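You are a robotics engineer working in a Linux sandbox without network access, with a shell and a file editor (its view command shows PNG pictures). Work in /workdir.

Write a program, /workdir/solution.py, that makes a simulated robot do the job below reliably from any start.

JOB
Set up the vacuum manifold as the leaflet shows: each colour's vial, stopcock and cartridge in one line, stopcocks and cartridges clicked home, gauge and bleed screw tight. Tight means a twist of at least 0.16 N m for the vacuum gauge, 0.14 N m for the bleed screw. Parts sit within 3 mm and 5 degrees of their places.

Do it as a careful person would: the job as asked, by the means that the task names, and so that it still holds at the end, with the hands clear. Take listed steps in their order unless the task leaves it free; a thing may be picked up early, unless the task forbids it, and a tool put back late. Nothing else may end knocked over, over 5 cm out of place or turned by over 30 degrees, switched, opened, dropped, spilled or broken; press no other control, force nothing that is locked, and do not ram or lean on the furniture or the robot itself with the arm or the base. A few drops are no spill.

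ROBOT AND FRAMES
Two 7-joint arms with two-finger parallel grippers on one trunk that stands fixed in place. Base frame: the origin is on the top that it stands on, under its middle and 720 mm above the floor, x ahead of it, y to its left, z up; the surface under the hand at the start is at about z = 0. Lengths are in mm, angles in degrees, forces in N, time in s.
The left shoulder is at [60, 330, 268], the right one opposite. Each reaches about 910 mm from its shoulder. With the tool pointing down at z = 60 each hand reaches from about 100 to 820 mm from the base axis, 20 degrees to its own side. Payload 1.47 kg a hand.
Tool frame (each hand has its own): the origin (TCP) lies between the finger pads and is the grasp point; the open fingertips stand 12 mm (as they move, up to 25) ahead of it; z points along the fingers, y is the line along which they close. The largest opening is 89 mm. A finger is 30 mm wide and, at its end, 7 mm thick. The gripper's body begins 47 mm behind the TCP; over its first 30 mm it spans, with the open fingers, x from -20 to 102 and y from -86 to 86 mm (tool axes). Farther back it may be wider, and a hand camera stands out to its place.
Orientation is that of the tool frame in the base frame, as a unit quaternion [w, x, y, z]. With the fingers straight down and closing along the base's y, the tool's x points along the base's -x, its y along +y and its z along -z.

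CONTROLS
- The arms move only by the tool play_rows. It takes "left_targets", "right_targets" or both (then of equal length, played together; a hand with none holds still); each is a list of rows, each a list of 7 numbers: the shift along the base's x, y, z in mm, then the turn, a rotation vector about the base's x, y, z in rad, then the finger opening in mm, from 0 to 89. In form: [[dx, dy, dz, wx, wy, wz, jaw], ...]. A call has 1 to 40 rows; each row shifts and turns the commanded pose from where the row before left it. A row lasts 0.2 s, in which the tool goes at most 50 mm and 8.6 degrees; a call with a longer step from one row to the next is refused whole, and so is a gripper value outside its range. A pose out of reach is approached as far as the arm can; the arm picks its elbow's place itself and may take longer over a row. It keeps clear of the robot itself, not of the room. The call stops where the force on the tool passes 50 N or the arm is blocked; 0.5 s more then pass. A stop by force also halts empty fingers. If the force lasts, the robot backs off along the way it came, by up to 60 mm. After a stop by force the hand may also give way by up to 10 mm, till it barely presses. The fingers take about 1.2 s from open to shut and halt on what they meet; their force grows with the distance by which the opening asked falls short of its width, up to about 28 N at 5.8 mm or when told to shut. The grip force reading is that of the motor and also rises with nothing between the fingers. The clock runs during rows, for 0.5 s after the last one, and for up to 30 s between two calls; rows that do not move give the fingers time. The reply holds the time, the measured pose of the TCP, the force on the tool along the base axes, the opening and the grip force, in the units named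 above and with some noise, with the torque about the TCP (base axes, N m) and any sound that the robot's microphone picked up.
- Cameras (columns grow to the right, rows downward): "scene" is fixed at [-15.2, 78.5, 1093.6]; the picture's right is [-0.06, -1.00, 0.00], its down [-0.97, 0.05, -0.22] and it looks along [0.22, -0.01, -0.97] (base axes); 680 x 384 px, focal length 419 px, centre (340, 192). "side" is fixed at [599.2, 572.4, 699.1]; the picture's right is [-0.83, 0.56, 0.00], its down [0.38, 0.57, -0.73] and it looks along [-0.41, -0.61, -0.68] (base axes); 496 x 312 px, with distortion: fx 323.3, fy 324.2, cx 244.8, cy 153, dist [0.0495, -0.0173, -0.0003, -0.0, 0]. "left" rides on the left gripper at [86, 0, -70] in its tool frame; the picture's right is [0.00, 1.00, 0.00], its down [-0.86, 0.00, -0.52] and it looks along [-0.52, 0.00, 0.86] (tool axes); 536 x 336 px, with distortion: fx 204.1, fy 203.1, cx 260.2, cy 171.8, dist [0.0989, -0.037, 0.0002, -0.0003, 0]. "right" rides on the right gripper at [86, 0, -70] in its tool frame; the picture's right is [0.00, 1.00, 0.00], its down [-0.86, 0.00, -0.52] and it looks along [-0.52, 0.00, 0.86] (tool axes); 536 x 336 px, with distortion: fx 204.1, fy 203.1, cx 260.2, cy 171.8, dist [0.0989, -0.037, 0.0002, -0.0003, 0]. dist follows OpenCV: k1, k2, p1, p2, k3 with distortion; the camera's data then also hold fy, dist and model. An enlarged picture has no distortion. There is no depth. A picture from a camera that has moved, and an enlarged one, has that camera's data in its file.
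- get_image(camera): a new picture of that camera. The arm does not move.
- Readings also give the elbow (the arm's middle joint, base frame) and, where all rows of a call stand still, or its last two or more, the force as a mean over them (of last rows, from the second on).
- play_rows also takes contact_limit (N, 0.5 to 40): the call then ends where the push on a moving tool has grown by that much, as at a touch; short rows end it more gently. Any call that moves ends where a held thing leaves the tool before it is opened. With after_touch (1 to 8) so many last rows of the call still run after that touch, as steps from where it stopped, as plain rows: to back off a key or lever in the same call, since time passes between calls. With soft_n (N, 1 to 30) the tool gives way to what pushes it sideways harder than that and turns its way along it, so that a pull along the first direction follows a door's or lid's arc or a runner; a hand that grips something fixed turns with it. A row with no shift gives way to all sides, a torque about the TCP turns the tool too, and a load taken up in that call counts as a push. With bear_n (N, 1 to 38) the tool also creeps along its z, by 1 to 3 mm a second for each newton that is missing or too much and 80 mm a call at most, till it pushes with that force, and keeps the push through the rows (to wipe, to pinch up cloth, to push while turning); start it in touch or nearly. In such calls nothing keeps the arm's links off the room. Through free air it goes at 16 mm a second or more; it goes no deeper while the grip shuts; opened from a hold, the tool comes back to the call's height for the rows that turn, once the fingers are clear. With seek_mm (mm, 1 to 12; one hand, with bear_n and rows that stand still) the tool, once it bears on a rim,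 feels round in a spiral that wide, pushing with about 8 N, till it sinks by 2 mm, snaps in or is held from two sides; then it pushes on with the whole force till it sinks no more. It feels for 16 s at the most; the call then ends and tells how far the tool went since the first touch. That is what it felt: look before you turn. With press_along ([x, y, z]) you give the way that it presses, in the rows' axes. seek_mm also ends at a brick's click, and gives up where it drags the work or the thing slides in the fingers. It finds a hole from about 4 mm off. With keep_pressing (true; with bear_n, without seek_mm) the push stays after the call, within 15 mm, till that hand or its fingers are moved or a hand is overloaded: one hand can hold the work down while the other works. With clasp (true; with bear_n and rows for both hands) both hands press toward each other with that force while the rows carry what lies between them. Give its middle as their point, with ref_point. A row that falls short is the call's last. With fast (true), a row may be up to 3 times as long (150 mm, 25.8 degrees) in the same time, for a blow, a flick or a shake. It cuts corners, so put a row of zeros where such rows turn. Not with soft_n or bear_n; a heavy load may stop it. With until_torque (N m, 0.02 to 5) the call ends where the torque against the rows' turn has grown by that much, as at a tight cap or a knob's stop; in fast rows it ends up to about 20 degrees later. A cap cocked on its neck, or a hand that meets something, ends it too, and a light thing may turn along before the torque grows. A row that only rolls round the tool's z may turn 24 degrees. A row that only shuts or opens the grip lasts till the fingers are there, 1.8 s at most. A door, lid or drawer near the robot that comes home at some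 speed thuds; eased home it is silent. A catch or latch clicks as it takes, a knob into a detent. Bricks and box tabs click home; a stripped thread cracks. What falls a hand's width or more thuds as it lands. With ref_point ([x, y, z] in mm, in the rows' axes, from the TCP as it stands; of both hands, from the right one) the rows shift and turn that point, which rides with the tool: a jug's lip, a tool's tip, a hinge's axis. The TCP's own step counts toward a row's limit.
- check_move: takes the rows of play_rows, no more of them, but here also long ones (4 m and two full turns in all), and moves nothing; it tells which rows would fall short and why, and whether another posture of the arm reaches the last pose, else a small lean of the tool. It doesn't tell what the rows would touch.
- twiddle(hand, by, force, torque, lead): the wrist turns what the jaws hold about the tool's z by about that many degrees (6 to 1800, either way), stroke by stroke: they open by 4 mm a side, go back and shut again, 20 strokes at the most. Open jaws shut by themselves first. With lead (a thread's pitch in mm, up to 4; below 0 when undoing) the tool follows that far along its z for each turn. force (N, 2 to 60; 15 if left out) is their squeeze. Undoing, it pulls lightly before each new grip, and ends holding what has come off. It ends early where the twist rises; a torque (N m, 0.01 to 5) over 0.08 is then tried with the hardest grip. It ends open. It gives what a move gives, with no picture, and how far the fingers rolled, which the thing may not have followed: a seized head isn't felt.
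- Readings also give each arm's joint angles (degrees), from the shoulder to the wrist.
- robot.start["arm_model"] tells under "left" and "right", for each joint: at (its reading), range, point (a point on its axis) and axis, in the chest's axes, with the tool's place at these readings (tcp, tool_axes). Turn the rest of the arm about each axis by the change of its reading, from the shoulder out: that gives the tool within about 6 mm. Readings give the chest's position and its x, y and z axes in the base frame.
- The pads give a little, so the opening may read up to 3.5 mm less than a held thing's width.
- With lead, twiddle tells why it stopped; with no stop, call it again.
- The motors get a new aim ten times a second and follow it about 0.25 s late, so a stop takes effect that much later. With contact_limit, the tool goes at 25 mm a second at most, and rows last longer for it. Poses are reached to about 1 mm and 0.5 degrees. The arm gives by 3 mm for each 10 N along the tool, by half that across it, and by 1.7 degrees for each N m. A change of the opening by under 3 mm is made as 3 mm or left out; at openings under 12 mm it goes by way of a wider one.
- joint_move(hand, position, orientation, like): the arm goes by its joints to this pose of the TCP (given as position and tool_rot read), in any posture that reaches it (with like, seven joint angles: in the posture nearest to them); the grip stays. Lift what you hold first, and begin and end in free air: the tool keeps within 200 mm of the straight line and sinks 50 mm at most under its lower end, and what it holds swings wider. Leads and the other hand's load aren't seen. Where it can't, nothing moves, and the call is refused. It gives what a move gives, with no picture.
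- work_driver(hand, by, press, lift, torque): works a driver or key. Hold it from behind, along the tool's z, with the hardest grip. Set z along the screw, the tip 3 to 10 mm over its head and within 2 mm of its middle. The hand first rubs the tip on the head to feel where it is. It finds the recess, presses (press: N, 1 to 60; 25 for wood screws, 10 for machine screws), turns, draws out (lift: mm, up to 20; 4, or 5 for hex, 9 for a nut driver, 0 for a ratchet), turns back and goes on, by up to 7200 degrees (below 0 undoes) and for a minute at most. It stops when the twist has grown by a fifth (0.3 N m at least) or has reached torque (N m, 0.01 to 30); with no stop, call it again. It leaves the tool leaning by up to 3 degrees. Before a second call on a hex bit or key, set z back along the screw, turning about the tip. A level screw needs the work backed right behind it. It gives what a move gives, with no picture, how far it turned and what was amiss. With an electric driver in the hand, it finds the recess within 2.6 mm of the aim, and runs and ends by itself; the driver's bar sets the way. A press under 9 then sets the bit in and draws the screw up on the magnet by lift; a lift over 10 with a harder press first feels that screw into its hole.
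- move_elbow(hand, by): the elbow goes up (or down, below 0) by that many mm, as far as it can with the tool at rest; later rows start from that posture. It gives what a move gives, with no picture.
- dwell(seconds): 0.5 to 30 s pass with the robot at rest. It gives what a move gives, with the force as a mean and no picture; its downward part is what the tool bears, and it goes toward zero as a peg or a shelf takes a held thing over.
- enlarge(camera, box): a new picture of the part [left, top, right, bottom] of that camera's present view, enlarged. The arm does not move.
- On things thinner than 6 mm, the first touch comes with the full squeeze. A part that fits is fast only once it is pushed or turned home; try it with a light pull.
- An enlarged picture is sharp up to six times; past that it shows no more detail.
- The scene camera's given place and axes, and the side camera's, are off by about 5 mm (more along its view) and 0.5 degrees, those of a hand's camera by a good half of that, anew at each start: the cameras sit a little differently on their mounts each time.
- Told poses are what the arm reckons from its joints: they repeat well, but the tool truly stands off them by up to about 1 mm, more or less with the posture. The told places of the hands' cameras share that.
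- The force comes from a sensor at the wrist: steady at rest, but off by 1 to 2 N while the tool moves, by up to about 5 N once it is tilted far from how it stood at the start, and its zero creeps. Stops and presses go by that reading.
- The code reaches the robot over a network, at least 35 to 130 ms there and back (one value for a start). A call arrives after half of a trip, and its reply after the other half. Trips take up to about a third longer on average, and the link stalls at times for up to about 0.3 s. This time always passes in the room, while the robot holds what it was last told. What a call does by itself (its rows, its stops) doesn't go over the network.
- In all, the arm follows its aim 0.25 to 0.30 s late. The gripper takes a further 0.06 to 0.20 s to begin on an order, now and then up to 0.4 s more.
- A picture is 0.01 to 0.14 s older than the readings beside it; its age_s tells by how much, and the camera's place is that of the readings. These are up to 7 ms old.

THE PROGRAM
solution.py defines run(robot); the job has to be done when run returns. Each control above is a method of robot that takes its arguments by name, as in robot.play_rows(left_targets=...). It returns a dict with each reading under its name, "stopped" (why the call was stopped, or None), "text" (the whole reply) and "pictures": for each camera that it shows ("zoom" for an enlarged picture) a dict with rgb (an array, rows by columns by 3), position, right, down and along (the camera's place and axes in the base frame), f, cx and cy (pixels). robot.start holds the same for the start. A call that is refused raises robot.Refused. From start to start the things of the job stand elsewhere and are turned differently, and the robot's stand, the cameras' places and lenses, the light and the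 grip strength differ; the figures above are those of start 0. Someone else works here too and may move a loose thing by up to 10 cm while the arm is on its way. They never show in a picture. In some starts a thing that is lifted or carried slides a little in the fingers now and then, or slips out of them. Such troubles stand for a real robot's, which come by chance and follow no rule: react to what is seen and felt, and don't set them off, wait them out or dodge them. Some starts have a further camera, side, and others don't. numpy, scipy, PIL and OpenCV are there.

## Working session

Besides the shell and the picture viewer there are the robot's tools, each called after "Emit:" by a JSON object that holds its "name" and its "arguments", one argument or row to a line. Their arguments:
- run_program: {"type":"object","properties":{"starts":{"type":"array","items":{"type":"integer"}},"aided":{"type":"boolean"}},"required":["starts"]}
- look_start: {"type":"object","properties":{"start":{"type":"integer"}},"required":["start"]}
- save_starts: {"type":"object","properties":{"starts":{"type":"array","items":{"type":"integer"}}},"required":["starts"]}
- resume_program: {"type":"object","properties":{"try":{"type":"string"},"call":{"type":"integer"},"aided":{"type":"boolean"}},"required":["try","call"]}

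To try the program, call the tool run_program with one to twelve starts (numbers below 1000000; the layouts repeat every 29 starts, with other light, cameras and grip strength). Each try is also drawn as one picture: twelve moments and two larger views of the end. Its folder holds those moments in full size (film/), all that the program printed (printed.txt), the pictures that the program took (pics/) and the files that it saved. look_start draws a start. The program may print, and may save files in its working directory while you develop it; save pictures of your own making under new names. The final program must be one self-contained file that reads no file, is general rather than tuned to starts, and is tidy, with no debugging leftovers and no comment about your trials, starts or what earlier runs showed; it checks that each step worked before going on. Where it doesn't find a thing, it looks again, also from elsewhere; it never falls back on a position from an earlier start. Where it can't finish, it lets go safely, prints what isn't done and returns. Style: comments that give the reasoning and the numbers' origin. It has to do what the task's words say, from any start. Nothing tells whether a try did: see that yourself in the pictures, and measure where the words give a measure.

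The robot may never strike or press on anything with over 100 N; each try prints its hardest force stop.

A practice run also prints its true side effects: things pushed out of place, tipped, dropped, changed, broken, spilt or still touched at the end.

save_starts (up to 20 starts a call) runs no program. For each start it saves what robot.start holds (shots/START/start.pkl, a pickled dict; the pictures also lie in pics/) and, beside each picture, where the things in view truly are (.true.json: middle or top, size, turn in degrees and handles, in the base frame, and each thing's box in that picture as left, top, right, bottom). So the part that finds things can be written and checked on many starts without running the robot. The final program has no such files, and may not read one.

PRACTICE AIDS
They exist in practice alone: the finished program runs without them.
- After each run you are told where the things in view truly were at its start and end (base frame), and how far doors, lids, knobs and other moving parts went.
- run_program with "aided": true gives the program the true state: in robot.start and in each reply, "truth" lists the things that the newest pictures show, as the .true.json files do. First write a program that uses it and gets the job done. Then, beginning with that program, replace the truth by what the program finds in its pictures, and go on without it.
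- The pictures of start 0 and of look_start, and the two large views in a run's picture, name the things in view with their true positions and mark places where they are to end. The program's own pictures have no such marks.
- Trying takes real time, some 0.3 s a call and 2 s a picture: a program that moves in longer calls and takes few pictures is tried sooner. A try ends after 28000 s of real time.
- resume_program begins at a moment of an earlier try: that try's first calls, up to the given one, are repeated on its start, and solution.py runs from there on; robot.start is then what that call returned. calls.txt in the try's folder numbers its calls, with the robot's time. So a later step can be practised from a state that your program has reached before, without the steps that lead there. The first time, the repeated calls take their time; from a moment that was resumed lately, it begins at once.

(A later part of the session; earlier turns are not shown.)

```bash
cd /workdir; for s in 58 65; do echo == $s; grep -n "SET vacuum" runs/018_start$s/log.txt | head -2; awk '/^SET vacuum/{f=1} f{print; n++} n>42{exit}' runs/018_start$s/log.txt | cut -c1-420; done
```

```text
== 58
304:SET vacuum gauge right [[273.4, 164.4, 151.0] z[-0.003, 0.0, -1.0] x[-1.0, -0.0, 0.0]] cost 0.0
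424:SET vacuum gauge left [[272.6, 164.8, 150.7] z[-0.012, -0.004, -1.0] x[-1.0, -0.0, 0.01]] cost 0.0
SET vacuum gauge right [[273.4, 164.4, 151.0] z[-0.003, 0.0, -1.0] x[-1.0, -0.0, 0.0]] cost 0.0
   . 326.4 #217 r joint {'dq': 2.5} [400.9, -364.8, 163.5] F [-0.2, 0.3, -0.8] gap 39.2 
   . 331.0 #218 r joint {'dq': 5.4} [273.3, 165.0, 178.3] F [0.0, 0.2, -0.5] gap 39.2 
   . 331.8 #220 r play_  [273.6, 164.7, 178.4] F [-0.1, 0.4, -0.6] gap 39.2 
@49 track
track manifold lid 0.67 [[278.9, 59.8, 86.0] z[-0.0, -0.0, 1.0] x[0.0, -1.0, -0.0]] moved 0.82 pic #221 err [-1.1, -0.2, 0.0] tilt 0/0 yaw -90.0
@50 fit_grip
fit_grip vacuum gauge 1 0.49 tip,top moved [[1.03, -0.24, 4.56], [2.54, -0.32, 4.6]] grip [[0.9, -0.2, 52.1] z[0.044, -0.002, -0.999] x[0.0, -1.0, 0.0]] pic #222 err [-3.1, 0.4, 4.5] tilt 2/0 yaw -169.0
   . 335.5 #223 l joint {'dq': 5.5} [415.0, 206.6, 265.0] F [0.0, -0.3, 0.2] gap 29.7 
@51 fit_grip
fit_grip vacuum gauge 2 0.75 tip,top moved [[-1.08, -0.11, 4.89], [-3.08, -0.23, 4.86]] grip [[-0.2, -0.3, 57.0] z[-0.01, -0.005, -1.0] x[0.0, -1.0, 0.01]] pic #225 err [-1.2, -0.0, -0.6] tilt 1/0 yaw -169.0
   . 338.9 #226 l joint {'dq': 0.8} [230.0, 710.4, 400.1] F [0.1, -0.1, 0.0] gap 29.7 
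   . 339.7 #227 r play_  [272.7, 165.5, 188.6] F [-0.4, 0.2, -0.6] gap 39.2 
   . 341.9 #228 r play_ {'contact_limit': 4} [271.2, 166.1, 171.5] F [-0.4, 0.3, -0.3] gap 39.2 
   . 342.7 #229 r play_  [270.5, 165.4, 171.6] F [-0.2, 0.4, -0.4] gap 39.2 
   . 345.3 #230 r play_ {'bear_n': 5, 'soft_n': 2} [271.5, 165.7, 163.3] F [0.2, -1.1, 5.0] gap 39.2 
  light gauge [0.11, 0.48, 2.86]
   . 346.2 #231 r play_  [271.6, 165.7, 163.3] F [1.2, 1.3, 2.0] gap 39.2 
   . 347.0 #232 r play_  [271.5, 165.7, 163.3] F [1.5, 2.2, 1.8] gap 39.2 
   . 426.0 #233 r twidd {'by': 1440, 'force': 15, 'torque': 0.22, 'lead': 1.2} [269.1, 171.5, 168.5] F [0.4, -0.1, -0.2] gap 0.0 ['fingers rolled: 1072.0', 'strokes: 7', 'stopped: the grip shut on nothing']
   . 428.1 #234 r twidd {'by': 1440, 'force': 15, 'torque': 0.22, 'lead': 1.2} [268.8, 171.6, 168.6] F [-0.1, 0.2, -0.1] gap 0.0 ['fingers rolled: 0.0', 'strokes: 0', 'stopped: the jaws are shut, and hold nothing']
   . 430.2 #235 r twidd {'by': 1440, 'force': 15, 'torque': 0.22, 'lead': 1.2} [268.8, 171.6, 168.6] F [-0.1, 0.3, 0.2] gap 0.0 ['fingers rolled: 0.0', 'strokes: 0', 'stopped: the jaws are shut, and hold nothing']
SETBACK the vacuum gauge doesn't come tight
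   . 431.0 #236 r play_  [268.8, 171.1, 181.8] F [-0.1, -0.1, 0.0] gap 0.0 
   . 434.3 #237 r joint {'dq': 3.4} [23.8, -122.6, 266.2] F [-0.2, 0.2, -0.1] gap 0.0 
   . 435.6 #238 r joint {'dq': 3.3} [-67.9, -111.4, 179.0] F [-0.5, 0.0, -0.4] gap 0.0 
   . 437.7 #240 r joint {'dq': 0.6} [19.3, -120.9, 268.6] F [-0.2, 0.4, -0.1] gap 0.0 
   . 439.5 #241 r joint {'dq': 3.3} [104.9, -67.0, 179.4] F [-0.3, 0.2, 0.2] gap 0.0 
@52 locate
  fit_at bleed screw 0.84 [[40.0, -175.0, -1.9] z[-0.032, -0.027, 0.999] x[0.99, 0.15, 0.04]] 0.69 [[39.5, -175.1, -0.0] z[-0.0, -0.0, 1.0] x[1.0, -0.06, 0.0]]
  fit_at bleed screw 0.42 [[66.9, -169.4, 13.7] z[0.386, 0.762, 0.521] x[-0.91, 0.39, 0.11]] 0.45 [[76.5, -173.3, 3.0] z[0.061, 0.889, 0.454] x[-1.0, 0.07, -0.0]]
  fit_at bleed screw 0.85 [[40.2, -174.9, -1.9] z[-0.039, -0.029, 0.999] x[1.0, -0.08, 0.04]] 0.69 [[39.5, -175.1, -0.0] z[-0.0, -0.0, 1.0] x[1.0, -0.07, 0.0]]
  fit_at bleed screw 0.45 [[46.5, -84.5, 3.9] z[0.332, -0.307, 0.892] x[0.82, 0.57, -0.11]] 0.42 [[31.3, -80.9, 12.0] z[0.888, -0.46, -0.0] x[0.46, 0.89, 0.0]]
  fit_at vacuum gauge 0.11 [[53.2, -155.5, 7.9] z[-0.318, -0.49, 0.812] x[0.88, -0.47, 0.06]] 0.09 [[44.8, -168.0, 0.0] z[-0.0, -0.0, 1.0] x[0.98, -0.18, 0.0]]
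locate bleed screw 0.85 [[39.5, -175.1, -0.0] z[-0.0, -0.0, 1.0] x[1.0, -0.07, 0.0]] rivals [0.11] pic #242 err [0.5, -0.1, -0.1] tilt 0/0 yaw -120.0
@53 picking took 19.1
PICK bleed screw right set in cost 2.41 tool [[39.5, -175.1, 43.5] z[0.0, 0.0, -1.0] x[-0.95, 0.33, -0.0]] w 23.56 37.56 grip [[-0.0, -0.0, 43.5] z[0.0, 0.0, -1.0] x[-0.97, 0.26, -0.0]] pic #242 err [0.5, -0.1, -0.1] tilt 0/0 yaw -120.0
   . 461.4 #243 r play_  [104.8, -67.0, 179.4] F [-0.4, 0.1, 0.0] gap 38.1 
   . 464.3 #244 r joint {'dq': 3.3} [252.3, 38.9, 340.7] F [-0.1, 0.0, 0.5] gap 38.1 
   . 469.4 #247 r play_  [147.2, -128.6, 168.8] F [-0.2, 0.2, 0.3] gap 38.1 
   . 472.1 #250 r play_  [39.9, -174.9, 107.8] F [-0.3, 0.0, -0.1] gap 38.1 
   . 472.9 #252 r play_  [39.6, -174.9, 108.9] F [-0.1, 0.3, 0.0] gap 38.1 
@54 track
== 65
306:SET vacuum gauge left [[323.5, 214.7, 150.8] z[-0.004, -0.001, -1.0] x[-1.0, -0.0, 0.0]] cost 0.0
324:SET vacuum gauge left [[323.1, 217.2, 151.6] z[0.001, -0.031, -1.0] x[0.01, -1.0, 0.03]] cost 0.0
SET vacuum gauge left [[323.5, 214.7, 150.8] z[-0.004, -0.001, -1.0] x[-1.0, -0.0, 0.0]] cost 0.0
   . 386.6 #216 l joint {'dq': 0.9} [323.5, 214.5, 178.5] F [-0.4, -0.6, -1.1] gap 39.1 
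   . 387.6 #218 l play_  [323.3, 214.5, 177.8] F [0.0, -0.5, -1.1] gap 39.1 
@50 track
track manifold lid 0.67 [[329.6, 110.3, 86.0] z[0.0, -0.0, 1.0] x[0.01, -1.0, -0.0]] moved 0.6 pic #219 err [-0.4, 0.3, 0.0] tilt 0/0 yaw -90.0
@51 fit_grip
fit_grip vacuum gauge 1 0.62 tip,top moved [[0.47, 0.33, 0.89], [1.48, 0.36, 0.91]] grip [[0.5, 0.4, 48.2] z[0.031, -0.0, -1.0] x[0.87, -0.5, 0.03]] pic #220 err [-0.8, 0.7, 1.8] tilt 2/0 yaw 170.0
   . 388.7 #221 l play_  [324.7, 214.7, 179.5] F [-0.1, -0.1, -0.8] gap 39.1 
   . 390.9 #222 l play_ {'contact_limit': 4} [324.7, 215.1, 162.7] F [-0.1, -0.5, -0.5] gap 39.1 
   . 391.7 #223 l play_  [324.9, 215.0, 162.9] F [-0.1, -0.3, -0.5] gap 39.1 
   . 394.3 #224 l play_ {'bear_n': 5, 'soft_n': 2} [324.9, 215.8, 156.1] F [-0.3, 1.3, 3.4] gap 39.1 
  light gauge [0.25, 0.74, 4.45]
   . 401.0 #225 l play_ {'bear_n': 9, 'seek_mm': 4} [321.0, 217.8, 157.7] F [3.6, -0.7, -0.8] gap 39.1 ['the left tool went since the first touch: [-4.1, 2.0, 1.4]', 'stopped in row 10 (left hand): it sank and bears again, or is held from two sides; the commanded pose is now the measured one']
  seek gauge [-2.3, 2.36, 6.02]
SETBACK the vacuum gauge didn't go in
   . 401.9 #226 l play_  [320.9, 217.7, 157.6] F [3.3, -0.5, -0.4] gap 39.1 
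   . 402.9 #227 l play_  [319.8, 217.3, 184.9] F [0.0, -0.3, -0.8] gap 39.1 
@52 seating took 0.0
SET vacuum gauge left [[323.1, 217.2, 151.6] z[0.001, -0.031, -1.0] x[0.01, -1.0, 0.03]] cost 0.0
   . 405.4 #228 l joint {'dq': 0.8} [323.3, 217.0, 179.4] F [-0.1, -0.2, -0.7] gap 39.1 
   . 406.3 #230 l play_  [323.2, 217.1, 179.0] F [-0.3, -0.3, -1.1] gap 39.1 
@53 track
track manifold lid 0.37 [[328.5, 112.0, 86.0] z[0.0, 0.0, 1.0] x[-0.02, -1.0, 0.0]] moved 2.1 pic #231 err [-1.5, 1.0, -3.0] tilt 0/5 yaw -91.0
@54 fit_grip
fit_grip vacuum gauge 1 0.81 tip,top moved [[-2.66, 0.49, 1.47], [-0.28, 0.33, 1.62]] grip [[-2.2, 0.9, 49.7] z[0.096, -0.005, -0.995] x[0.86, -0.5, 0.09]] pic #232 err [-0.5, -0.4, -0.5] tilt 4/3 yaw -100.0
   . 410.9 #233 r joint {'dq': 1.6} [521.7, -353.5, 368.6] F [-0.1, -0.4, -0.2] gap 88.8 
   . 412.7 #234 r joint {'dq': 3.1} [321.0, 98.8, 342.1] F [0.2, -0.4, 0.0] gap 88.8 
   . 414.5 #235 r joint {'dq': 4.0} [322.1, 99.4, 282.1] F [0.1, -0.4, 0.0] gap 88.8 
@55 fit_grip
fit_grip vacuum gauge 2 0.69 tip,top moved [[-1.98, -0.02, 1.86], [-2.93, -0.38, 1.79]] grip [[-4.2, 0.8, 51.5] z[0.07, -0.014, -0.997] x[0.87, -0.5, 0.07]] pic #237 err [-0.5, 2.3, -1.5] tilt 2/3 yaw -100.0
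   . 416.9 #238 r joint {'dq': 3.2} [321.2, 99.3, 342.4] F [0.0, -0.5, -0.3] gap 88.8 
   . 419.6 #239 r joint {'dq': 0.6} [521.3, -349.9, 369.1] F [0.1, -0.1, -0.1] gap 88.8 
   . 422.2 #240 r joint {'dq': 1.0} [230.8, -709.7, 399.5] F [0.2, -0.5, -0.2] gap 88.8 
   . 423.0 #241 l play_  [324.3, 216.3, 183.1] F [-0.4, -0.3, -1.1] gap 39.1 
   . 425.2 #242 l play_ {'contact_limit': 4} [325.9, 216.7, 166.3] F [-0.4, -0.3, -0.6] gap 39.1 
   . 426.1 #243 l play_  [324.9, 216.4, 166.0] F [-0.1, -0.2, -0.6] gap 39.1 
   . 428.7 #244 l play_ {'bear_n': 5, 'soft_n': 2} [325.5, 217.7, 162.8] F [0.6, 1.5, 3.3] gap 39.1 
  light gauge [0.56, 0.91, 7.61]
   . 430.9 #245 l play_ {'bear_n': 9, 'seek_mm': 4} [323.7, 218.5, 156.1] F [-1.4, 1.1, 0.5] gap 39.1 ['the left tool went since the first touch: [-1.7, 1.1, -6.4]', 'stopped in row 9 (left hand): it sank and bears again, or is held from two sides; the commanded pose is now the measured one']
  seek gauge [-1.38, 1.57, 0.91]
   . 499.3 #246 l twidd {'by': 1440, 'force': 15, 'torque': 0.22, 'lead': 1.2} [326.1, 223.5, 166.1] F [-0.5, -0.3, -0.5] gap 0.0 ['fingers rolled: 860.0', 'strokes: 6', 'stopped: the grip shut on nothing']
   . 501.4 #247 l twidd {'by': 1440, 'force': 15, 'torque': 0.22, 'lead': 1.2} [326.1, 223.5, 166.1] F [-0.2, -0.4, -0.1] gap 0.0 ['fingers rolled: 0.0', 'strokes: 0', 'stopped: the jaws are shut, and hold nothing']
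   . 503.6 #248 l twidd {'by': 1440, 'force': 15, 'torque': 0.22, 'lead': 1.2} [326.1, 223.5, 166.1] F [-0.3, -0.3, -0.3] gap 0.0 ['fingers rolled: 0.0', 'strokes: 0', 'stopped: the jaws are shut, and hold nothing']
```

```bash
cd /workdir && grep -h -E "^  (light|seek|firm)" runs/018*/log.txt | sort -k2,2 -k1,1 | awk '{print}' | grep -v vial | cut -c1-80 | paste - - - | column -t | head -70; grep -h twidd runs/018*/log.txt | cut -c1-300
```

```text
   . 426.0 #233 r twidd {'by': 1440, 'force': 15, 'torque': 0.22, 'lead': 1.2} [269.1, 171.5, 168.5] F [0.4, -0.1, -0.2] gap 0.0 ['fingers rolled: 1072.0', 'strokes: 7', 'stopped: the grip shut on nothing']
   . 428.1 #234 r twidd {'by': 1440, 'force': 15, 'torque': 0.22, 'lead': 1.2} [268.8, 171.6, 168.6] F [-0.1, 0.2, -0.1] gap 0.0 ['fingers rolled: 0.0', 'strokes: 0', 'stopped: the jaws are shut, and hold nothing']
   . 430.2 #235 r twidd {'by': 1440, 'force': 15, 'torque': 0.22, 'lead': 1.2} [268.8, 171.6, 168.6] F [-0.1, 0.3, 0.2] gap 0.0 ['fingers rolled: 0.0', 'strokes: 0', 'stopped: the jaws are shut, and hold nothing']
   . 414.3 #230 r twidd {'by': 1440, 'force': 15, 'torque': 0.22, 'lead': 1.2} [323.7, 316.3, 151.1] F [-0.1, 0.2, -0.2] gap 59.7 ['fingers rolled: 1031.0', 'strokes: 8', 'stopped: the twist at the wrist rose to the torque asked for']
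   . 529.7 #260 l twidd {'by': 1440, 'force': 15, 'torque': 0.2, 'lead': 1.2} [323.7, 104.9, 144.7] F [0.3, -0.2, 0.6] gap 37.2 ['fingers rolled: 1210.0', 'strokes: 7']
   . 591.7 #261 l twidd {'by': 1440, 'force': 15, 'torque': 0.2, 'lead': 1.2} [323.8, 105.0, 141.3] F [0.5, -0.2, 0.7] gap 37.2 ['fingers rolled: 880.0', 'strokes: 6']
   . 613.9 #262 l twidd {'by': 1440, 'force': 15, 'torque': 0.2, 'lead': 1.2} [323.6, 105.0, 141.6] F [0.6, -0.1, 0.7] gap 36.0 ['fingers rolled: 41.0', 'strokes: 2', 'stopped: the twist at the wrist rose to the torque asked for']
   . 419.8 #234 l twidd {'by': 1440, 'force': 15, 'torque': 0.22, 'lead': 1.2} [323.8, 316.6, 151.1] F [0.1, -0.1, 0.0] gap 58.8 ['fingers rolled: 1071.0', 'strokes: 8', 'stopped: the twist at the wrist rose to the torque asked for']
   . 523.8 #262 l twidd {'by': 1440, 'force': 15, 'torque': 0.2, 'lead': 1.2} [324.0, 103.0, 148.6] F [-0.2, 0.2, 0.1] gap 37.7 ['fingers rolled: 1010.0', 'strokes: 7']
   . 584.8 #263 l twidd {'by': 1440, 'force': 15, 'torque': 0.2, 'lead': 1.2} [323.5, 104.0, 146.1] F [0.2, -0.3, 0.2] gap 37.2 ['fingers rolled: 900.0', 'strokes: 6']
   . 619.6 #264 l twidd {'by': 1440, 'force': 15, 'torque': 0.2, 'lead': 1.2} [322.8, 104.0, 145.7] F [-0.1, 0.2, 0.1] gap 36.4 ['fingers rolled: 231.0', 'strokes: 4', 'stopped: the twist at the wrist rose to the torque asked for']
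   . 459.4 #242 r twidd {'by': 1440, 'force': 15, 'torque': 0.22, 'lead': 1.2} [321.9, 116.9, 153.0] F [-0.2, -0.1, -0.1] gap 59.3 ['fingers rolled: 1038.0', 'strokes: 8', 'stopped: the twist at the wrist rose to the torque asked for']
   . 590.6 #273 r twidd {'by': 1440, 'force': 15, 'torque': 0.2, 'lead': 1.2} [323.2, -95.4, 153.4] F [0.3, -0.2, 0.1] gap 36.4 ['fingers rolled: 1110.0', 'strokes: 7']
   . 655.0 #274 r twidd {'by': 1440, 'force': 15, 'torque': 0.2, 'lead': 1.2} [323.5, -95.1, 152.3] F [0.4, -0.5, 0.0] gap 36.4 ['fingers rolled: 940.0', 'strokes: 6']
   . 679.5 #275 r twidd {'by': 1440, 'force': 15, 'torque': 0.2, 'lead': 1.2} [323.7, -95.1, 151.9] F [0.3, -0.7, 0.4] gap 37.2 ['fingers rolled: 108.0', 'strokes: 3', 'stopped: the twist at the wrist rose to the torque asked for']
   . 440.1 #241 r twidd {'by': 1440, 'force': 15, 'torque': 0.2, 'lead': 1.2} [322.7, -145.8, 148.2] F [0.0, -0.1, -0.5] gap 37.3 ['fingers rolled: 1160.0', 'strokes: 7']
   . 501.8 #242 r twidd {'by': 1440, 'force': 15, 'torque': 0.2, 'lead': 1.2} [322.8, -146.0, 145.9] F [-0.3, -0.6, -0.5] gap 36.3 ['fingers rolled: 900.0', 'strokes: 6']
   . 525.7 #243 r twidd {'by': 1440, 'force': 15, 'torque': 0.2, 'lead': 1.2} [323.3, -146.3, 145.7] F [-0.2, -0.3, -0.5] gap 36.3 ['fingers rolled: 86.0', 'strokes: 3', 'stopped: the twist at the wrist rose to the torque asked for']
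   . 635.4 #275 l twidd {'by': 1440, 'force': 15, 'torque': 0.22, 'lead': 1.2} [322.0, 66.3, 151.3] F [0.4, -0.1, -0.5] gap 58.4 ['fingers rolled: 920.0', 'strokes: 6']
   . 661.0 #276 l twidd {'by': 1440, 'force': 15, 'torque': 0.22, 'lead': 1.2} [322.8, 66.2, 151.1] F [0.5, 0.0, -0.5] gap 58.9 ['fingers rolled: 134.0', 'strokes: 3', 'stopped: the twist at the wrist rose to the torque asked for']
   . 499.3 #246 l twidd {'by': 1440, 'force': 15, 'torque': 0.22, 'lead': 1.2} [326.1, 223.5, 166.1] F [-0.5, -0.3, -0.5] gap 0.0 ['fingers rolled: 860.0', 'strokes: 6', 'stopped: the grip shut on nothing']
   . 501.4 #247 l twidd {'by': 1440, 'force': 15, 'torque': 0.22, 'lead': 1.2} [326.1, 223.5, 166.1] F [-0.2, -0.4, -0.1] gap 0.0 ['fingers rolled: 0.0', 'strokes: 0', 'stopped: the jaws are shut, and hold nothing']
   . 503.6 #248 l twidd {'by': 1440, 'force': 15, 'torque': 0.22, 'lead': 1.2} [326.1, 223.5, 166.1] F [-0.3, -0.3, -0.3] gap 0.0 ['fingers rolled: 0.0', 'strokes: 0', 'stopped: the jaws are shut, and hold nothing']
   . 626.5 #278 r twidd {'by': 1440, 'force': 15, 'torque': 0.2, 'lead': 1.2} [326.7, 4.1, 148.0] F [-0.1, -0.1, 0.3] gap 36.3 ['fingers rolled: 1090.0', 'strokes: 7']
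   . 688.0 #279 r twidd {'by': 1440, 'force': 15, 'torque': 0.2, 'lead': 1.2} [326.9, 3.4, 145.6] F [0.1, -0.1, 0.4] gap 36.3 ['fingers rolled: 900.0', 'strokes: 6']
   . 713.0 #280 r twidd {'by': 1440, 'force': 15, 'torque': 0.2, 'lead': 1.2} [325.9, 3.1, 144.7] F [0.1, -0.4, 0.2] gap 36.3 ['fingers rolled: 133.0', 'strokes: 3', 'stopped: the twist at the wrist rose to the torque asked for']
   . 501.7 #265 r twidd {'by': 1440, 'force': 15, 'torque': 0.22, 'lead': 1.2} [323.8, 215.5, 150.5] F [0.0, -0.5, -0.2] gap 58.9 ['fingers rolled: 1050.0', 'strokes: 8', 'stopped: the twist at the wrist rose to the torque asked for']
   . 604.2 #291 r twidd {'by': 1440, 'force': 15, 'torque': 0.2, 'lead': 1.2} [322.6, 4.0, 148.5] F [0.3, -0.4, -0.2] gap 37.3 ['fingers rolled: 1090.0', 'strokes: 7']
   . 667.3 #292 r twidd {'by': 1440, 'force': 15, 'torque': 0.2, 'lead': 1.2} [323.0, 4.8, 146.6] F [0.2, -0.6, -0.4] gap 36.5 ['fingers rolled: 900.0', 'strokes: 6']
   . 692.4 #293 r twidd {'by': 1440, 'force': 15, 'torque': 0.2, 'lead': 1.2} [323.3, 4.6, 145.4] F [-0.1, -0.7, 0.1] gap 36.5 ['fingers rolled: 134.0', 'strokes: 3', 'stopped: the twist at the wrist rose to the torque asked for']
   . 514.4 #255 r twidd {'by': 1440, 'force': 15, 'torque': 0.2, 'lead': 1.2} [323.5, -96.4, 146.4] F [0.5, -0.4, -0.2] gap 37.2 ['fingers rolled: 1150.0', 'strokes: 7']
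   . 575.7 #256 r twidd {'by': 1440, 'force': 15, 'torque': 0.2, 'lead': 1.2} [324.6, -95.5, 141.7] F [0.5, -0.1, -0.2] gap 36.8 ['fingers rolled: 900.0', 'strokes: 6']
   . 599.4 #257 r twidd {'by': 1440, 'force': 15, 'torque': 0.2, 'lead': 1.2} [324.5, -95.2, 141.2] F [0.6, -0.2, -0.2] gap 36.0 ['fingers rolled: 85.0', 'strokes: 3', 'stopped: the twist at the wrist rose to the torque asked for']
   . 710.8 #288 l twidd {'by': 1440, 'force': 15, 'torque': 0.22, 'lead': 1.2} [324.3, 114.8, 153.5] F [-1.0, -0.3, 0.8] gap 58.5 ['fingers rolled: 1050.0', 'strokes: 7']
   . 733.6 #289 l twidd {'by': 1440, 'force': 15, 'torque': 0.22, 'lead': 1.2} [324.6, 114.7, 153.8] F [-0.7, -0.1, 0.5] gap 58.5 ['fingers rolled: 10.0', 'strokes: 2', 'stopped: the twist at the wrist rose to the torque asked for']bash: column: command not found
```

View /workdir/runs/018_start58/film.png

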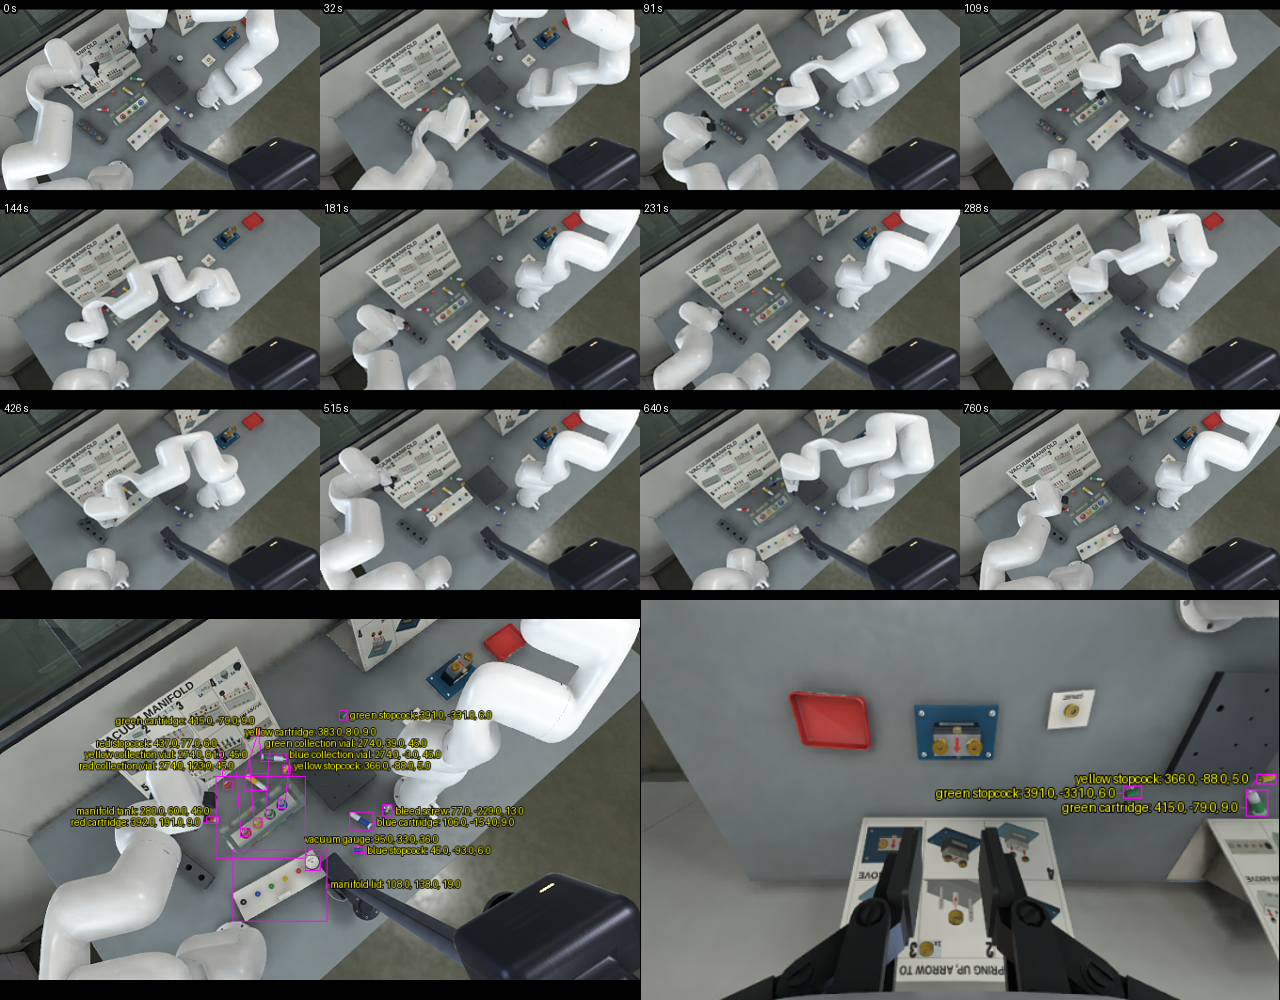

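View /workdir/runs/018_start65/film.png

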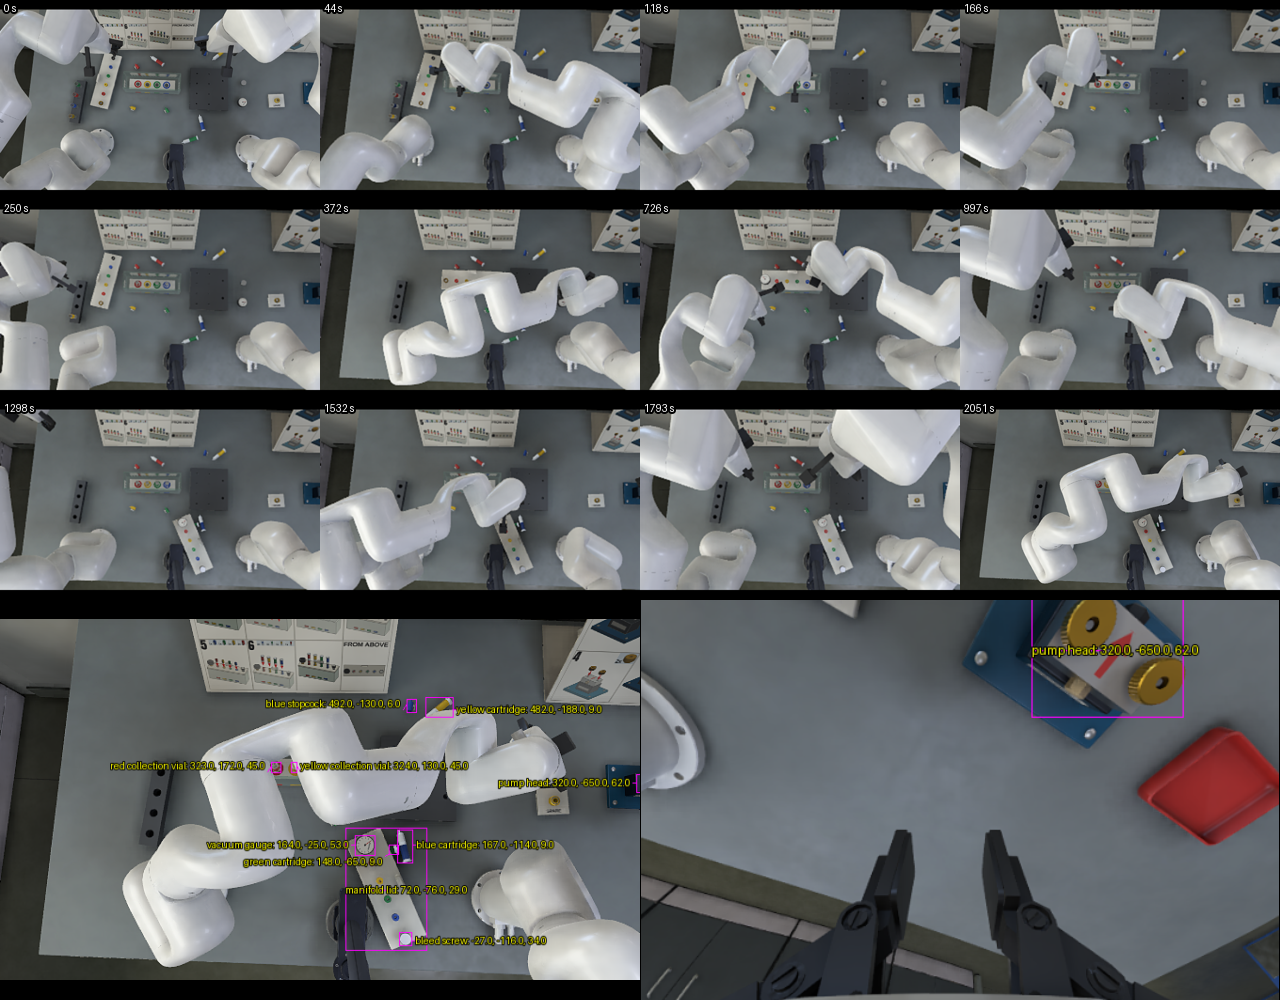

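```bash
cd /workdir && grep -h -E "^  (light|seek|firm)" runs/018*/log.txt | grep -v vial | sort -k2,2 -k1,1 -s | cut -c1-80 | paste - - - ; sed -n 1,1000p runs/018_start58/calls.txt | sed -n 225,240p
```

```text
  light bleed [0.35, 0.05, 4.96]	  light bleed [0.06, -1.03, 5.74]	  light bleed [0.02, 0.63, 5.8]
  light bleed [0.31, -0.17, 5.23]	  light bleed [0.87, 0.61, 5.09]	  light bleed [-0.58, 0.24, 5.42]
  light bleed [0.13, 0.04, 5.94]	  seek bleed [-0.82, -0.74, 4.86]	  seek bleed [-1.09, -1.98, 5.45]
  seek bleed [-0.61, 0.75, 5.1]	  seek bleed [-0.25, -0.95, 4.93]	  seek bleed [4.32, -0.58, 4.7]
  seek bleed [-1.24, 0.45, 4.93]	  seek bleed [-0.64, 0.64, 5.45]	  light gauge [0.11, 0.48, 2.86]
  light gauge [-0.1, 0.74, 2.17]	  light gauge [0.22, -0.21, 2.11]	  light gauge [0.41, 0.63, 1.78]
  light gauge [-0.06, 0.6, 2.26]	  light gauge [0.25, 0.74, 4.45]	  light gauge [0.56, 0.91, 7.61]
  light gauge [-0.14, 1.3, 3.03]	  light gauge [-0.05, 0.43, 2.73]	  seek gauge [-2.3, 2.36, 6.02]
  seek gauge [-1.38, 1.57, 0.91]	  light lid [0.08, 0.01, 0.49]	  light lid [0.88, -0.03, 0.25]
  light lid [0.76, -0.05, 0.8]	  light lid [0.42, 0.51, 0.31]	  light lid [0.59, -0.28, 0.6]
  light lid [0.62, -0.43, 0.3]	  light lid [-0.15, -0.0, 0.74]	  light lid [0.03, -0.73, 0.57]
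  firm stopcock [1.08, -1.49, -1.91]	  firm stopcock [-0.04, 0.16, -1.18]	  firm stopcock [0.19, 0.71, -0.97]
  firm stopcock [0.05, 0.56, -0.93]	  firm stopcock [1.09, -2.13, 0.68]	  firm stopcock [1.59, -0.69, -1.05]
  firm stopcock [-0.3, -0.23, -0.74]	  firm stopcock [1.18, 0.76, -2.04]	  firm stopcock [0.06, -1.51, -1.49]
  firm stopcock [0.41, -0.61, -0.23]	  firm stopcock [0.54, -1.04, -3.79]	  firm stopcock [0.38, -1.81, -2.39]
  firm stopcock [-0.15, 1.71, -1.9]	  firm stopcock [0.87, -0.83, -2.95]	  firm stopcock [0.61, -1.36, -1.53]
  firm stopcock [0.47, -1.6, -4.53]	  firm stopcock [0.63, -0.07, -1.96]	  firm stopcock [-0.01, -0.44, -1.53]
  firm stopcock [0.41, 0.55, -0.43]	  firm stopcock [0.12, -0.63, -1.1]	  light stopcock [0.66, -0.35, 1.58]
  light stopcock [0.15, -0.32, 1.42]	  light stopcock [0.34, 0.23, 1.63]	  light stopcock [0.04, -0.02, 1.17]
  light stopcock [0.04, -0.82, 2.27]	  light stopcock [0.6, 0.02, 0.52]	  light stopcock [-0.04, -0.69, 1.97]
  light stopcock [0.64, -0.1, 6.48]	  light stopcock [-0.23, -0.19, 1.79]	  light stopcock [0.35, -0.34, 1.67]
  light stopcock [0.33, 0.06, -1.02]	  light stopcock [0.33, -1.04, 1.98]	  light stopcock [0.25, 0.83, 6.27]
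  light stopcock [0.84, -0.17, 0.43]	  light stopcock [0.29, -0.36, 0.86]	  light stopcock [0.34, -0.84, 0.97]
  light stopcock [0.26, -0.14, -0.61]	  light stopcock [0.17, -0.4, 1.18]	  light stopcock [0.07, 0.56, 0.88]
  light stopcock [0.44, -0.49, 0.17]	  seek stopcock [0.41, 1.28, 0.97]	  seek stopcock [-0.05, 0.15, 1.67]
225 335.6 s enlarge
226 338.9 s joint_move
227 339.7 s play_rows
228 341.9 s play_rows
229 342.7 s play_rows
230 345.3 s play_rows
231 346.2 s play_rows
232 347.0 s play_rows
233 426.0 s twiddle
234 428.1 s twiddle
235 430.2 s twiddle
236 431.0 s play_rows
237 434.3 s joint_move
238 435.6 s joint_move
239 435.6 s enlarge
240 437.7 s joint_move
```

```bash
cd /workdir
awk '/^PICK green cartridge/{f=1} f{print; n++} n>40{exit}' runs/018_start59/log.txt | cut -c1-330; grep -h NOWAY runs/018*/log.txt | cut -c1-100 | sort | uniq -c | sort -rn | awk '{$1="";$2="";print}' | sort | uniq -c
```

```text
PICK green cartridge right pass cost 1.53 tool [[470.5, -56.1, 26.7] z[-0.0, -0.0, -1.0] x[0.33, 0.94, 0.0]] w 16.1 30.1 grip [[-36.5, 0.0, 19.5] z[0.999, -0.0, -0.047] x[-0.0, -1.0, -0.0]] pic #497 err [-0.5, 0.1, -0.1] tilt 87/87 yaw -109.0
   . 980.4 #498 r play_  [533.4, 51.3, 173.3] F [0.0, 0.0, -0.2] gap 29.6 
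   . 984.6 #499 r joint {'dq': 2.5} [413.7, -94.4, 232.0] F [0.2, -0.1, 0.0] gap 29.6 
   . 985.8 #500 r joint {'dq': 0.5} [469.9, -56.7, 90.8] F [-0.1, -0.1, -0.6] gap 29.6 
   . 986.9 #502 r play_  [471.1, -55.7, 92.5] F [0.1, 0.1, -0.1] gap 29.6 
@116 track
track green cartridge 0.92 [[458.8, -89.8, 7.2] z[0.329, 0.943, 0.047] x[-0.94, 0.33, 0.0]] moved 0.83 pic #503 err [-0.1, 0.8, -0.1] tilt 87/87 yaw -109.0
   . 987.8 #504 r play_  [470.5, -54.7, 81.9] F [0.1, -0.1, -0.2] gap 29.6 
   . 992.1 #505 r play_ {'contact_limit': 4} [470.7, -55.4, 26.2] F [0.2, 0.1, -0.2] gap 29.6 
   . 993.3 #506 r play_  [470.7, -55.3, 26.3] F [0.2, -0.2, 0.0] gap 15.6 
   . 994.7 #507 r play_  [471.0, -55.3, 82.3] F [0.2, -0.1, -0.4] gap 15.6 
@117 seating took 0.0
@118 meeting took 0.0
PASS green cartridge right [[330.0, -12.1, 182.5] z[0.0, 0.693, -0.721] x[0.0, 0.72, 0.69]] cost 0.0 grip [[0.0, 0.0, 83.5] z[0.0, 0.0, -1.0] x[-0.0, -1.0, 0.0]]
   . 996.1 #508 l play_  [230.4, 710.0, 400.0] F [0.3, 0.3, 0.8] gap 35.2 
   . 998.9 #509 r joint {'dq': 0.6} [329.7, -12.8, 242.7] F [0.3, -0.2, -0.8] gap 15.6 
   . 1000.0 #510 r joint {'dq': 3.3} [330.2, -11.9, 182.8] F [0.2, 0.1, -0.4] gap 15.6 
   . 1002.3 #511 l joint {'dq': 0.6} [330.2, 107.7, 282.8] F [0.0, 0.1, 0.6] gap 35.2 
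@119 fit_grip
fit_grip green cartridge 2 0.7 tip,top moved [[0.12, 0.01, 0.03], [0.12, 0.52, 0.14]] grip [[-36.5, 0.1, 18.9] z[0.999, 0.006, -0.04] x[0.01, -1.0, -0.01]] pic #513 err [0.3, 1.2, 0.4] tilt 44/44 yaw -90.0
   . 1003.5 #514 l play_  [330.6, 108.2, 283.0] F [0.0, 0.2, 0.7] gap 35.2 
   . 1004.3 #515 l play_  [329.7, 107.6, 282.8] F [0.3, 0.0, 0.6] gap 35.2 
SETBACK the other hand can't get at the green cartridge
   . 1005.1 #516 r play_  [330.1, -11.9, 182.9] F [0.6, 0.1, -0.4] gap 15.6 
@120 seating took 0.0
@121 meeting took 0.1
PASS green cartridge right [[329.7, -112.3, 182.4] z[-0.0, 0.693, -0.721] x[-0.01, 0.72, 0.69]] cost 0.25 grip [[0.0, 0.0, 83.5] z[0.0, 0.0, -1.0] x[-0.0, -1.0, 0.0]]
   . 1006.0 #517 l play_  [329.7, 107.7, 282.9] F [0.2, 0.0, 0.5] gap 35.2 
   . 1007.5 #518 r joint {'dq': 0.3} [330.4, -112.6, 182.4] F [0.5, 0.1, -0.4] gap 15.6 
   . 1009.0 #519 l joint {'dq': 2.0} [330.1, 7.8, 282.7] F [0.2, -0.2, 0.6] gap 35.2 
@122 fit_grip
fit_grip green cartridge 2 0.68 tip,top moved [[-0.02, -0.0, -0.22], [-0.02, -0.33, -0.27]] grip [[-36.5, 0.1, 18.7] z[0.999, 0.002, -0.041] x[0.0, -1.0, -0.01]] pic #521 err [0.2, 0.5, 0.3] tilt 44/44 yaw -90.0
   . 1010.1 #522 l play_  [330.2, 8.1, 282.8] F [0.0, -0.1, 0.3] gap 35.2 
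   . 1011.0 #523 l play_  [330.2, 8.1, 282.8] F [0.2, -0.1, 0.3] gap 35.2 
SETBACK the other hand can't get at the green cartridge
   . 1011.8 #524 r play_  [330.1, -112.6, 182.5] F [0.6, 0.1, -0.4] gap 15.6 
@123 staging took 0.7
ASIDE green cartridge right [[169.0, 119.9, 26.2] z[0.0, 0.0, -1.0] x[-1.0, 0.0, 0.0]]
   . 1014.6 #525 l joint {'dq': 0.1} [487.1, 350.3, 342.4] F [0.2, 0.0, 0.7] gap 35.2 
   . 1016.3 #526 l joint {'dq': 1.9} [229.0, 710.2, 400.3] F [-0.1, 0.1, 0.6] gap 35.2 
   . 1018.4 #527 r joint {'dq': 1.7} [168.4, 119.9, 85.9] F [0.1, 0.0, -0.6] gap 15.6 
      1   NOWAY joint_move was refused: it found no way there; nothing moved
     25   NOWAY the left arm has no clear way
     13   NOWAY the right arm has no clear way
```

```bash
cd /workdir && for s in 59 64 66 67; do echo == $s; grep -B3 -A1 -E "^SETBACK.*(no clear way|reach all|refused)" runs/018_start$s/log.txt | cut -c1-250 | head -34; done
```

```text
== 59
   . 929.1 #475 r play_  [230.1, -709.6, 399.7] F [0.2, 0.0, -0.1] gap 29.6 
   . 932.0 #476 l joint {'dq': 1.2} [229.9, 709.2, 399.8] F [0.4, -0.2, 0.3] gap 32.0 
@106 NOWAY the right arm has no clear way
SETBACK the right arm has no clear way
   . 935.0 #477 l joint {'dq': 0.2} [425.0, 400.8, 291.2] F [0.3, 0.0, 0.7] gap 32.0 
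--
   . 941.2 #482 r play_  [229.3, -709.8, 399.7] F [0.1, 0.1, -0.1] gap 29.6 
   . 944.1 #483 l joint {'dq': 1.6} [230.7, 709.4, 400.5] F [0.3, -0.2, 0.5] gap 32.0 
@109 NOWAY the right arm has no clear way
SETBACK the right arm has no clear way
   . 946.9 #484 l joint {'dq': 0.7} [425.5, 395.7, 291.8] F [-0.1, -0.1, 0.7] gap 32.0 
--
   . 965.8 #489 r play_  [229.3, -709.8, 399.7] F [0.2, 0.1, 0.0] gap 29.6 
   . 968.1 #490 l joint {'dq': 1.4} [229.9, 710.3, 400.0] F [0.7, 0.0, 0.7] gap 32.0 
@112 NOWAY the right arm has no clear way
SETBACK the right arm has no clear way
   . 971.6 #491 r joint {'dq': 2.8} [519.7, -512.3, 323.3] F [0.1, 0.0, 0.0] gap 29.6 
== 64
   . 186.9 #114 r play_  [229.7, -710.4, 399.5] F [-0.1, -0.3, -0.1] gap 30.8 
   . 188.9 #115 l joint {'dq': 3.3} [229.3, 709.6, 400.8] F [0.5, 0.2, -0.3] gap 29.7 
@25 NOWAY the right arm has no clear way
SETBACK the right arm has no clear way
   . 193.2 #116 l joint {'dq': 1.3} [259.3, 428.5, 206.1] F [0.1, -0.2, -0.2] gap 29.7 
--
@70 seating took 0.0
SET yellow stopcock left [[319.8, -19.9, 147.6] z[-0.0, 0.005, -1.0] x[0.01, -1.0, -0.0]] cost 0.09
@71 NOWAY the left arm has no clear way
SETBACK the left arm has no clear way
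   . 734.8 #310 l play_  [330.8, 220.8, 190.1] F [0.1, -0.1, -0.6] gap 18.4 
@72 seating took 0.0
SET yellow stopcock left [[319.8, -19.9, 147.6] z[-0.0, 0.005, -1.0] x[0.01, -1.0, -0.0]] cost 1.59
@73 NOWAY the left arm has no clear way
SETBACK the left arm has no clear way
   . 749.4 #311 l play_  [330.8, 220.8, 190.1] F [0.3, -0.1, -0.6] gap 18.4 
@74 staging took 0.7
ASIDE yellow stopcock left [[160.7, 36.5, 27.7] z[0.0, 0.819, -0.574] x[0.0, 0.57, 0.82]]
@75 NOWAY the left arm has no clear way
SETBACK the left arm has no clear way
   . 763.5 #312 l play_  [330.8, 220.8, 190.1] F [0.3, -0.3, -0.5] gap 18.4 
@76 staging took 1.6
ASIDE yellow stopcock left [[190.7, 96.5, 27.7] z[0.0, 0.819, -0.574] x[0.0, 0.57, 0.82]]
@77 NOWAY the left arm has no clear way
SETBACK the left arm has no clear way
   . 783.4 #313 l play_  [330.8, 220.8, 190.1] F [0.3, -0.3, -0.6] gap 18.4 
@78 staging took 2.9
ASIDE yellow stopcock left [[190.7, 156.5, 27.7] z[0.0, 0.819, -0.574] x[0.0, 0.57, 0.82]]
@79 NOWAY the left arm has no clear way
SETBACK the left arm has no clear way
   . 807.4 #314 l play_  [330.8, 220.8, 190.1] F [0.2, -0.2, -0.7] gap 18.4 
@80 staging took 1.7
ASIDE yellow stopcock left [[160.7, 126.5, 27.7] z[0.0, 0.819, -0.574] x[0.0, 0.57, 0.82]]
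@81 NOWAY the left arm has no clear way
== 66
@40 seating took 0.0
SET manifold lid right [[361.8, 113.4, 132.1] z[-0.002, -0.201, -0.98] x[-0.0, 0.98, -0.2]] cost 0.0
@41 NOWAY the right arm has no clear way
SETBACK the right arm has no clear way
   . 317.0 #193 r play_  [171.8, 190.1, 101.1] F [-0.2, -0.8, -2.8] gap 10.0 
@42 seating took 0.0
SET manifold lid right [[361.8, 113.4, 132.1] z[-0.002, -0.201, -0.98] x[-0.0, 0.98, -0.2]] cost 1.5
@43 NOWAY the right arm has no clear way
SETBACK the right arm has no clear way
   . 318.4 #194 r play_  [171.8, 190.1, 101.1] F [-0.4, -1.0, -2.8] gap 10.0 
@44 staging took 0.5
ASIDE manifold lid right [[190.3, 123.0, 47.0] z[-0.0, -0.208, -0.978] x[0.0, 0.98, -0.21]]
@45 NOWAY the right arm has no clear way
SETBACK the right arm has no clear way
   . 320.0 #195 r play_  [171.8, 190.1, 101.1] F [-0.6, -0.6, -2.8] gap 10.0 
@46 staging took 0.5
ASIDE manifold lid right [[129.7, 117.0, 47.0] z[0.0, 0.208, -0.978] x[-0.0, -0.98, -0.21]]
@47 NOWAY the right arm has no clear way
SETBACK the right arm has no clear way
   . 321.6 #196 r play_  [171.8, 190.1, 101.1] F [-0.4, -0.7, -2.8] gap 10.0 
--
   . 857.0 #402 r joint {'dq': 0.8} [404.2, -440.2, 322.3] F [0.3, -1.0, 0.0] gap 32.1 
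   . 861.6 #405 r play_  [183.5, -309.3, 92.2] F [-0.1, -0.3, -0.5] gap 32.1 
   . right check_move ['right hand would fall short: row 2 (row 2: joint 2, 4 at its end (1 is at the shoulder); short by 12.0 mm and 0.0 degrees; another posture of the arm reaches the last pose)']
SETBACK the right arm can't reach all the way
   . 864.0 #407 r joint {'dq': 1.4} [291.6, -248.4, 169.3] F [-0.1, -0.7, -0.4] gap 32.1 
--
   . 877.7 #416 l joint {'dq': 0.4} [231.0, 709.8, 399.5] F [0.0, 0.1, 0.4] gap 32.4 
   . right check_move ["right hand would fall short: row 8 (row 8: the arm would meet the robot's body; short by 4.0 mm and 1.0 degrees; another posture of the arm reaches the last pose)"]
@99 NOWAY joint_move was refused: it found no way there; nothing moved
SETBACK joint_move was refused: it found no way there; nothing moved
   . 880.6 #419 r joint {'dq': 1.5} [306.7, -310.4, 169.3] F [0.0, -0.5, -0.3] gap 32.1 
--
   . 896.5 #428 r joint {'dq': 0.9} [403.3, -441.0, 323.3] F [0.2, -0.9, -0.3] gap 32.1 
== 67
   . 169.0 #86 r play_  [328.9, 32.0, 132.1] F [0.6, 0.6, 0.9] gap 29.5 
   . 171.4 #87 l joint {'dq': 1.8} [229.3, 710.4, 399.9] F [-0.1, -0.9, -0.2] gap 88.8 
@17 NOWAY the right arm has no clear way
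SETBACK the right arm has no clear way
   . 174.5 #88 l joint {'dq': 0.4} [420.7, 250.2, 206.4] F [-0.4, -0.4, 0.2] gap 88.8 
--
   . 238.7 #126 r play_  [229.7, -710.2, 399.7] F [0.3, 0.1, 0.8] gap 29.5 
   . 240.6 #127 l joint {'dq': 3.3} [229.0, 709.6, 399.7] F [-0.4, 0.1, 0.0] gap 29.5 
@30 NOWAY the right arm has no clear way
SETBACK the right arm has no clear way
   . 244.9 #128 l joint {'dq': 1.0} [373.6, 475.5, 206.4] F [-0.3, -0.3, 0.2] gap 29.5 
--
   . 296.5 #161 r play_  [229.6, -710.2, 399.7] F [0.7, 0.0, 0.5] gap 29.5 
   . 298.4 #162 l joint {'dq': 3.5} [229.3, 709.5, 399.8] F [-0.3, -0.3, -0.3] gap 29.5 
@42 NOWAY the right arm has no clear way
SETBACK the right arm has no clear way
   . 301.1 #163 l joint {'dq': 0.9} [373.8, 436.7, 206.4] F [-0.6, -0.2, 0.0] gap 29.5 
```

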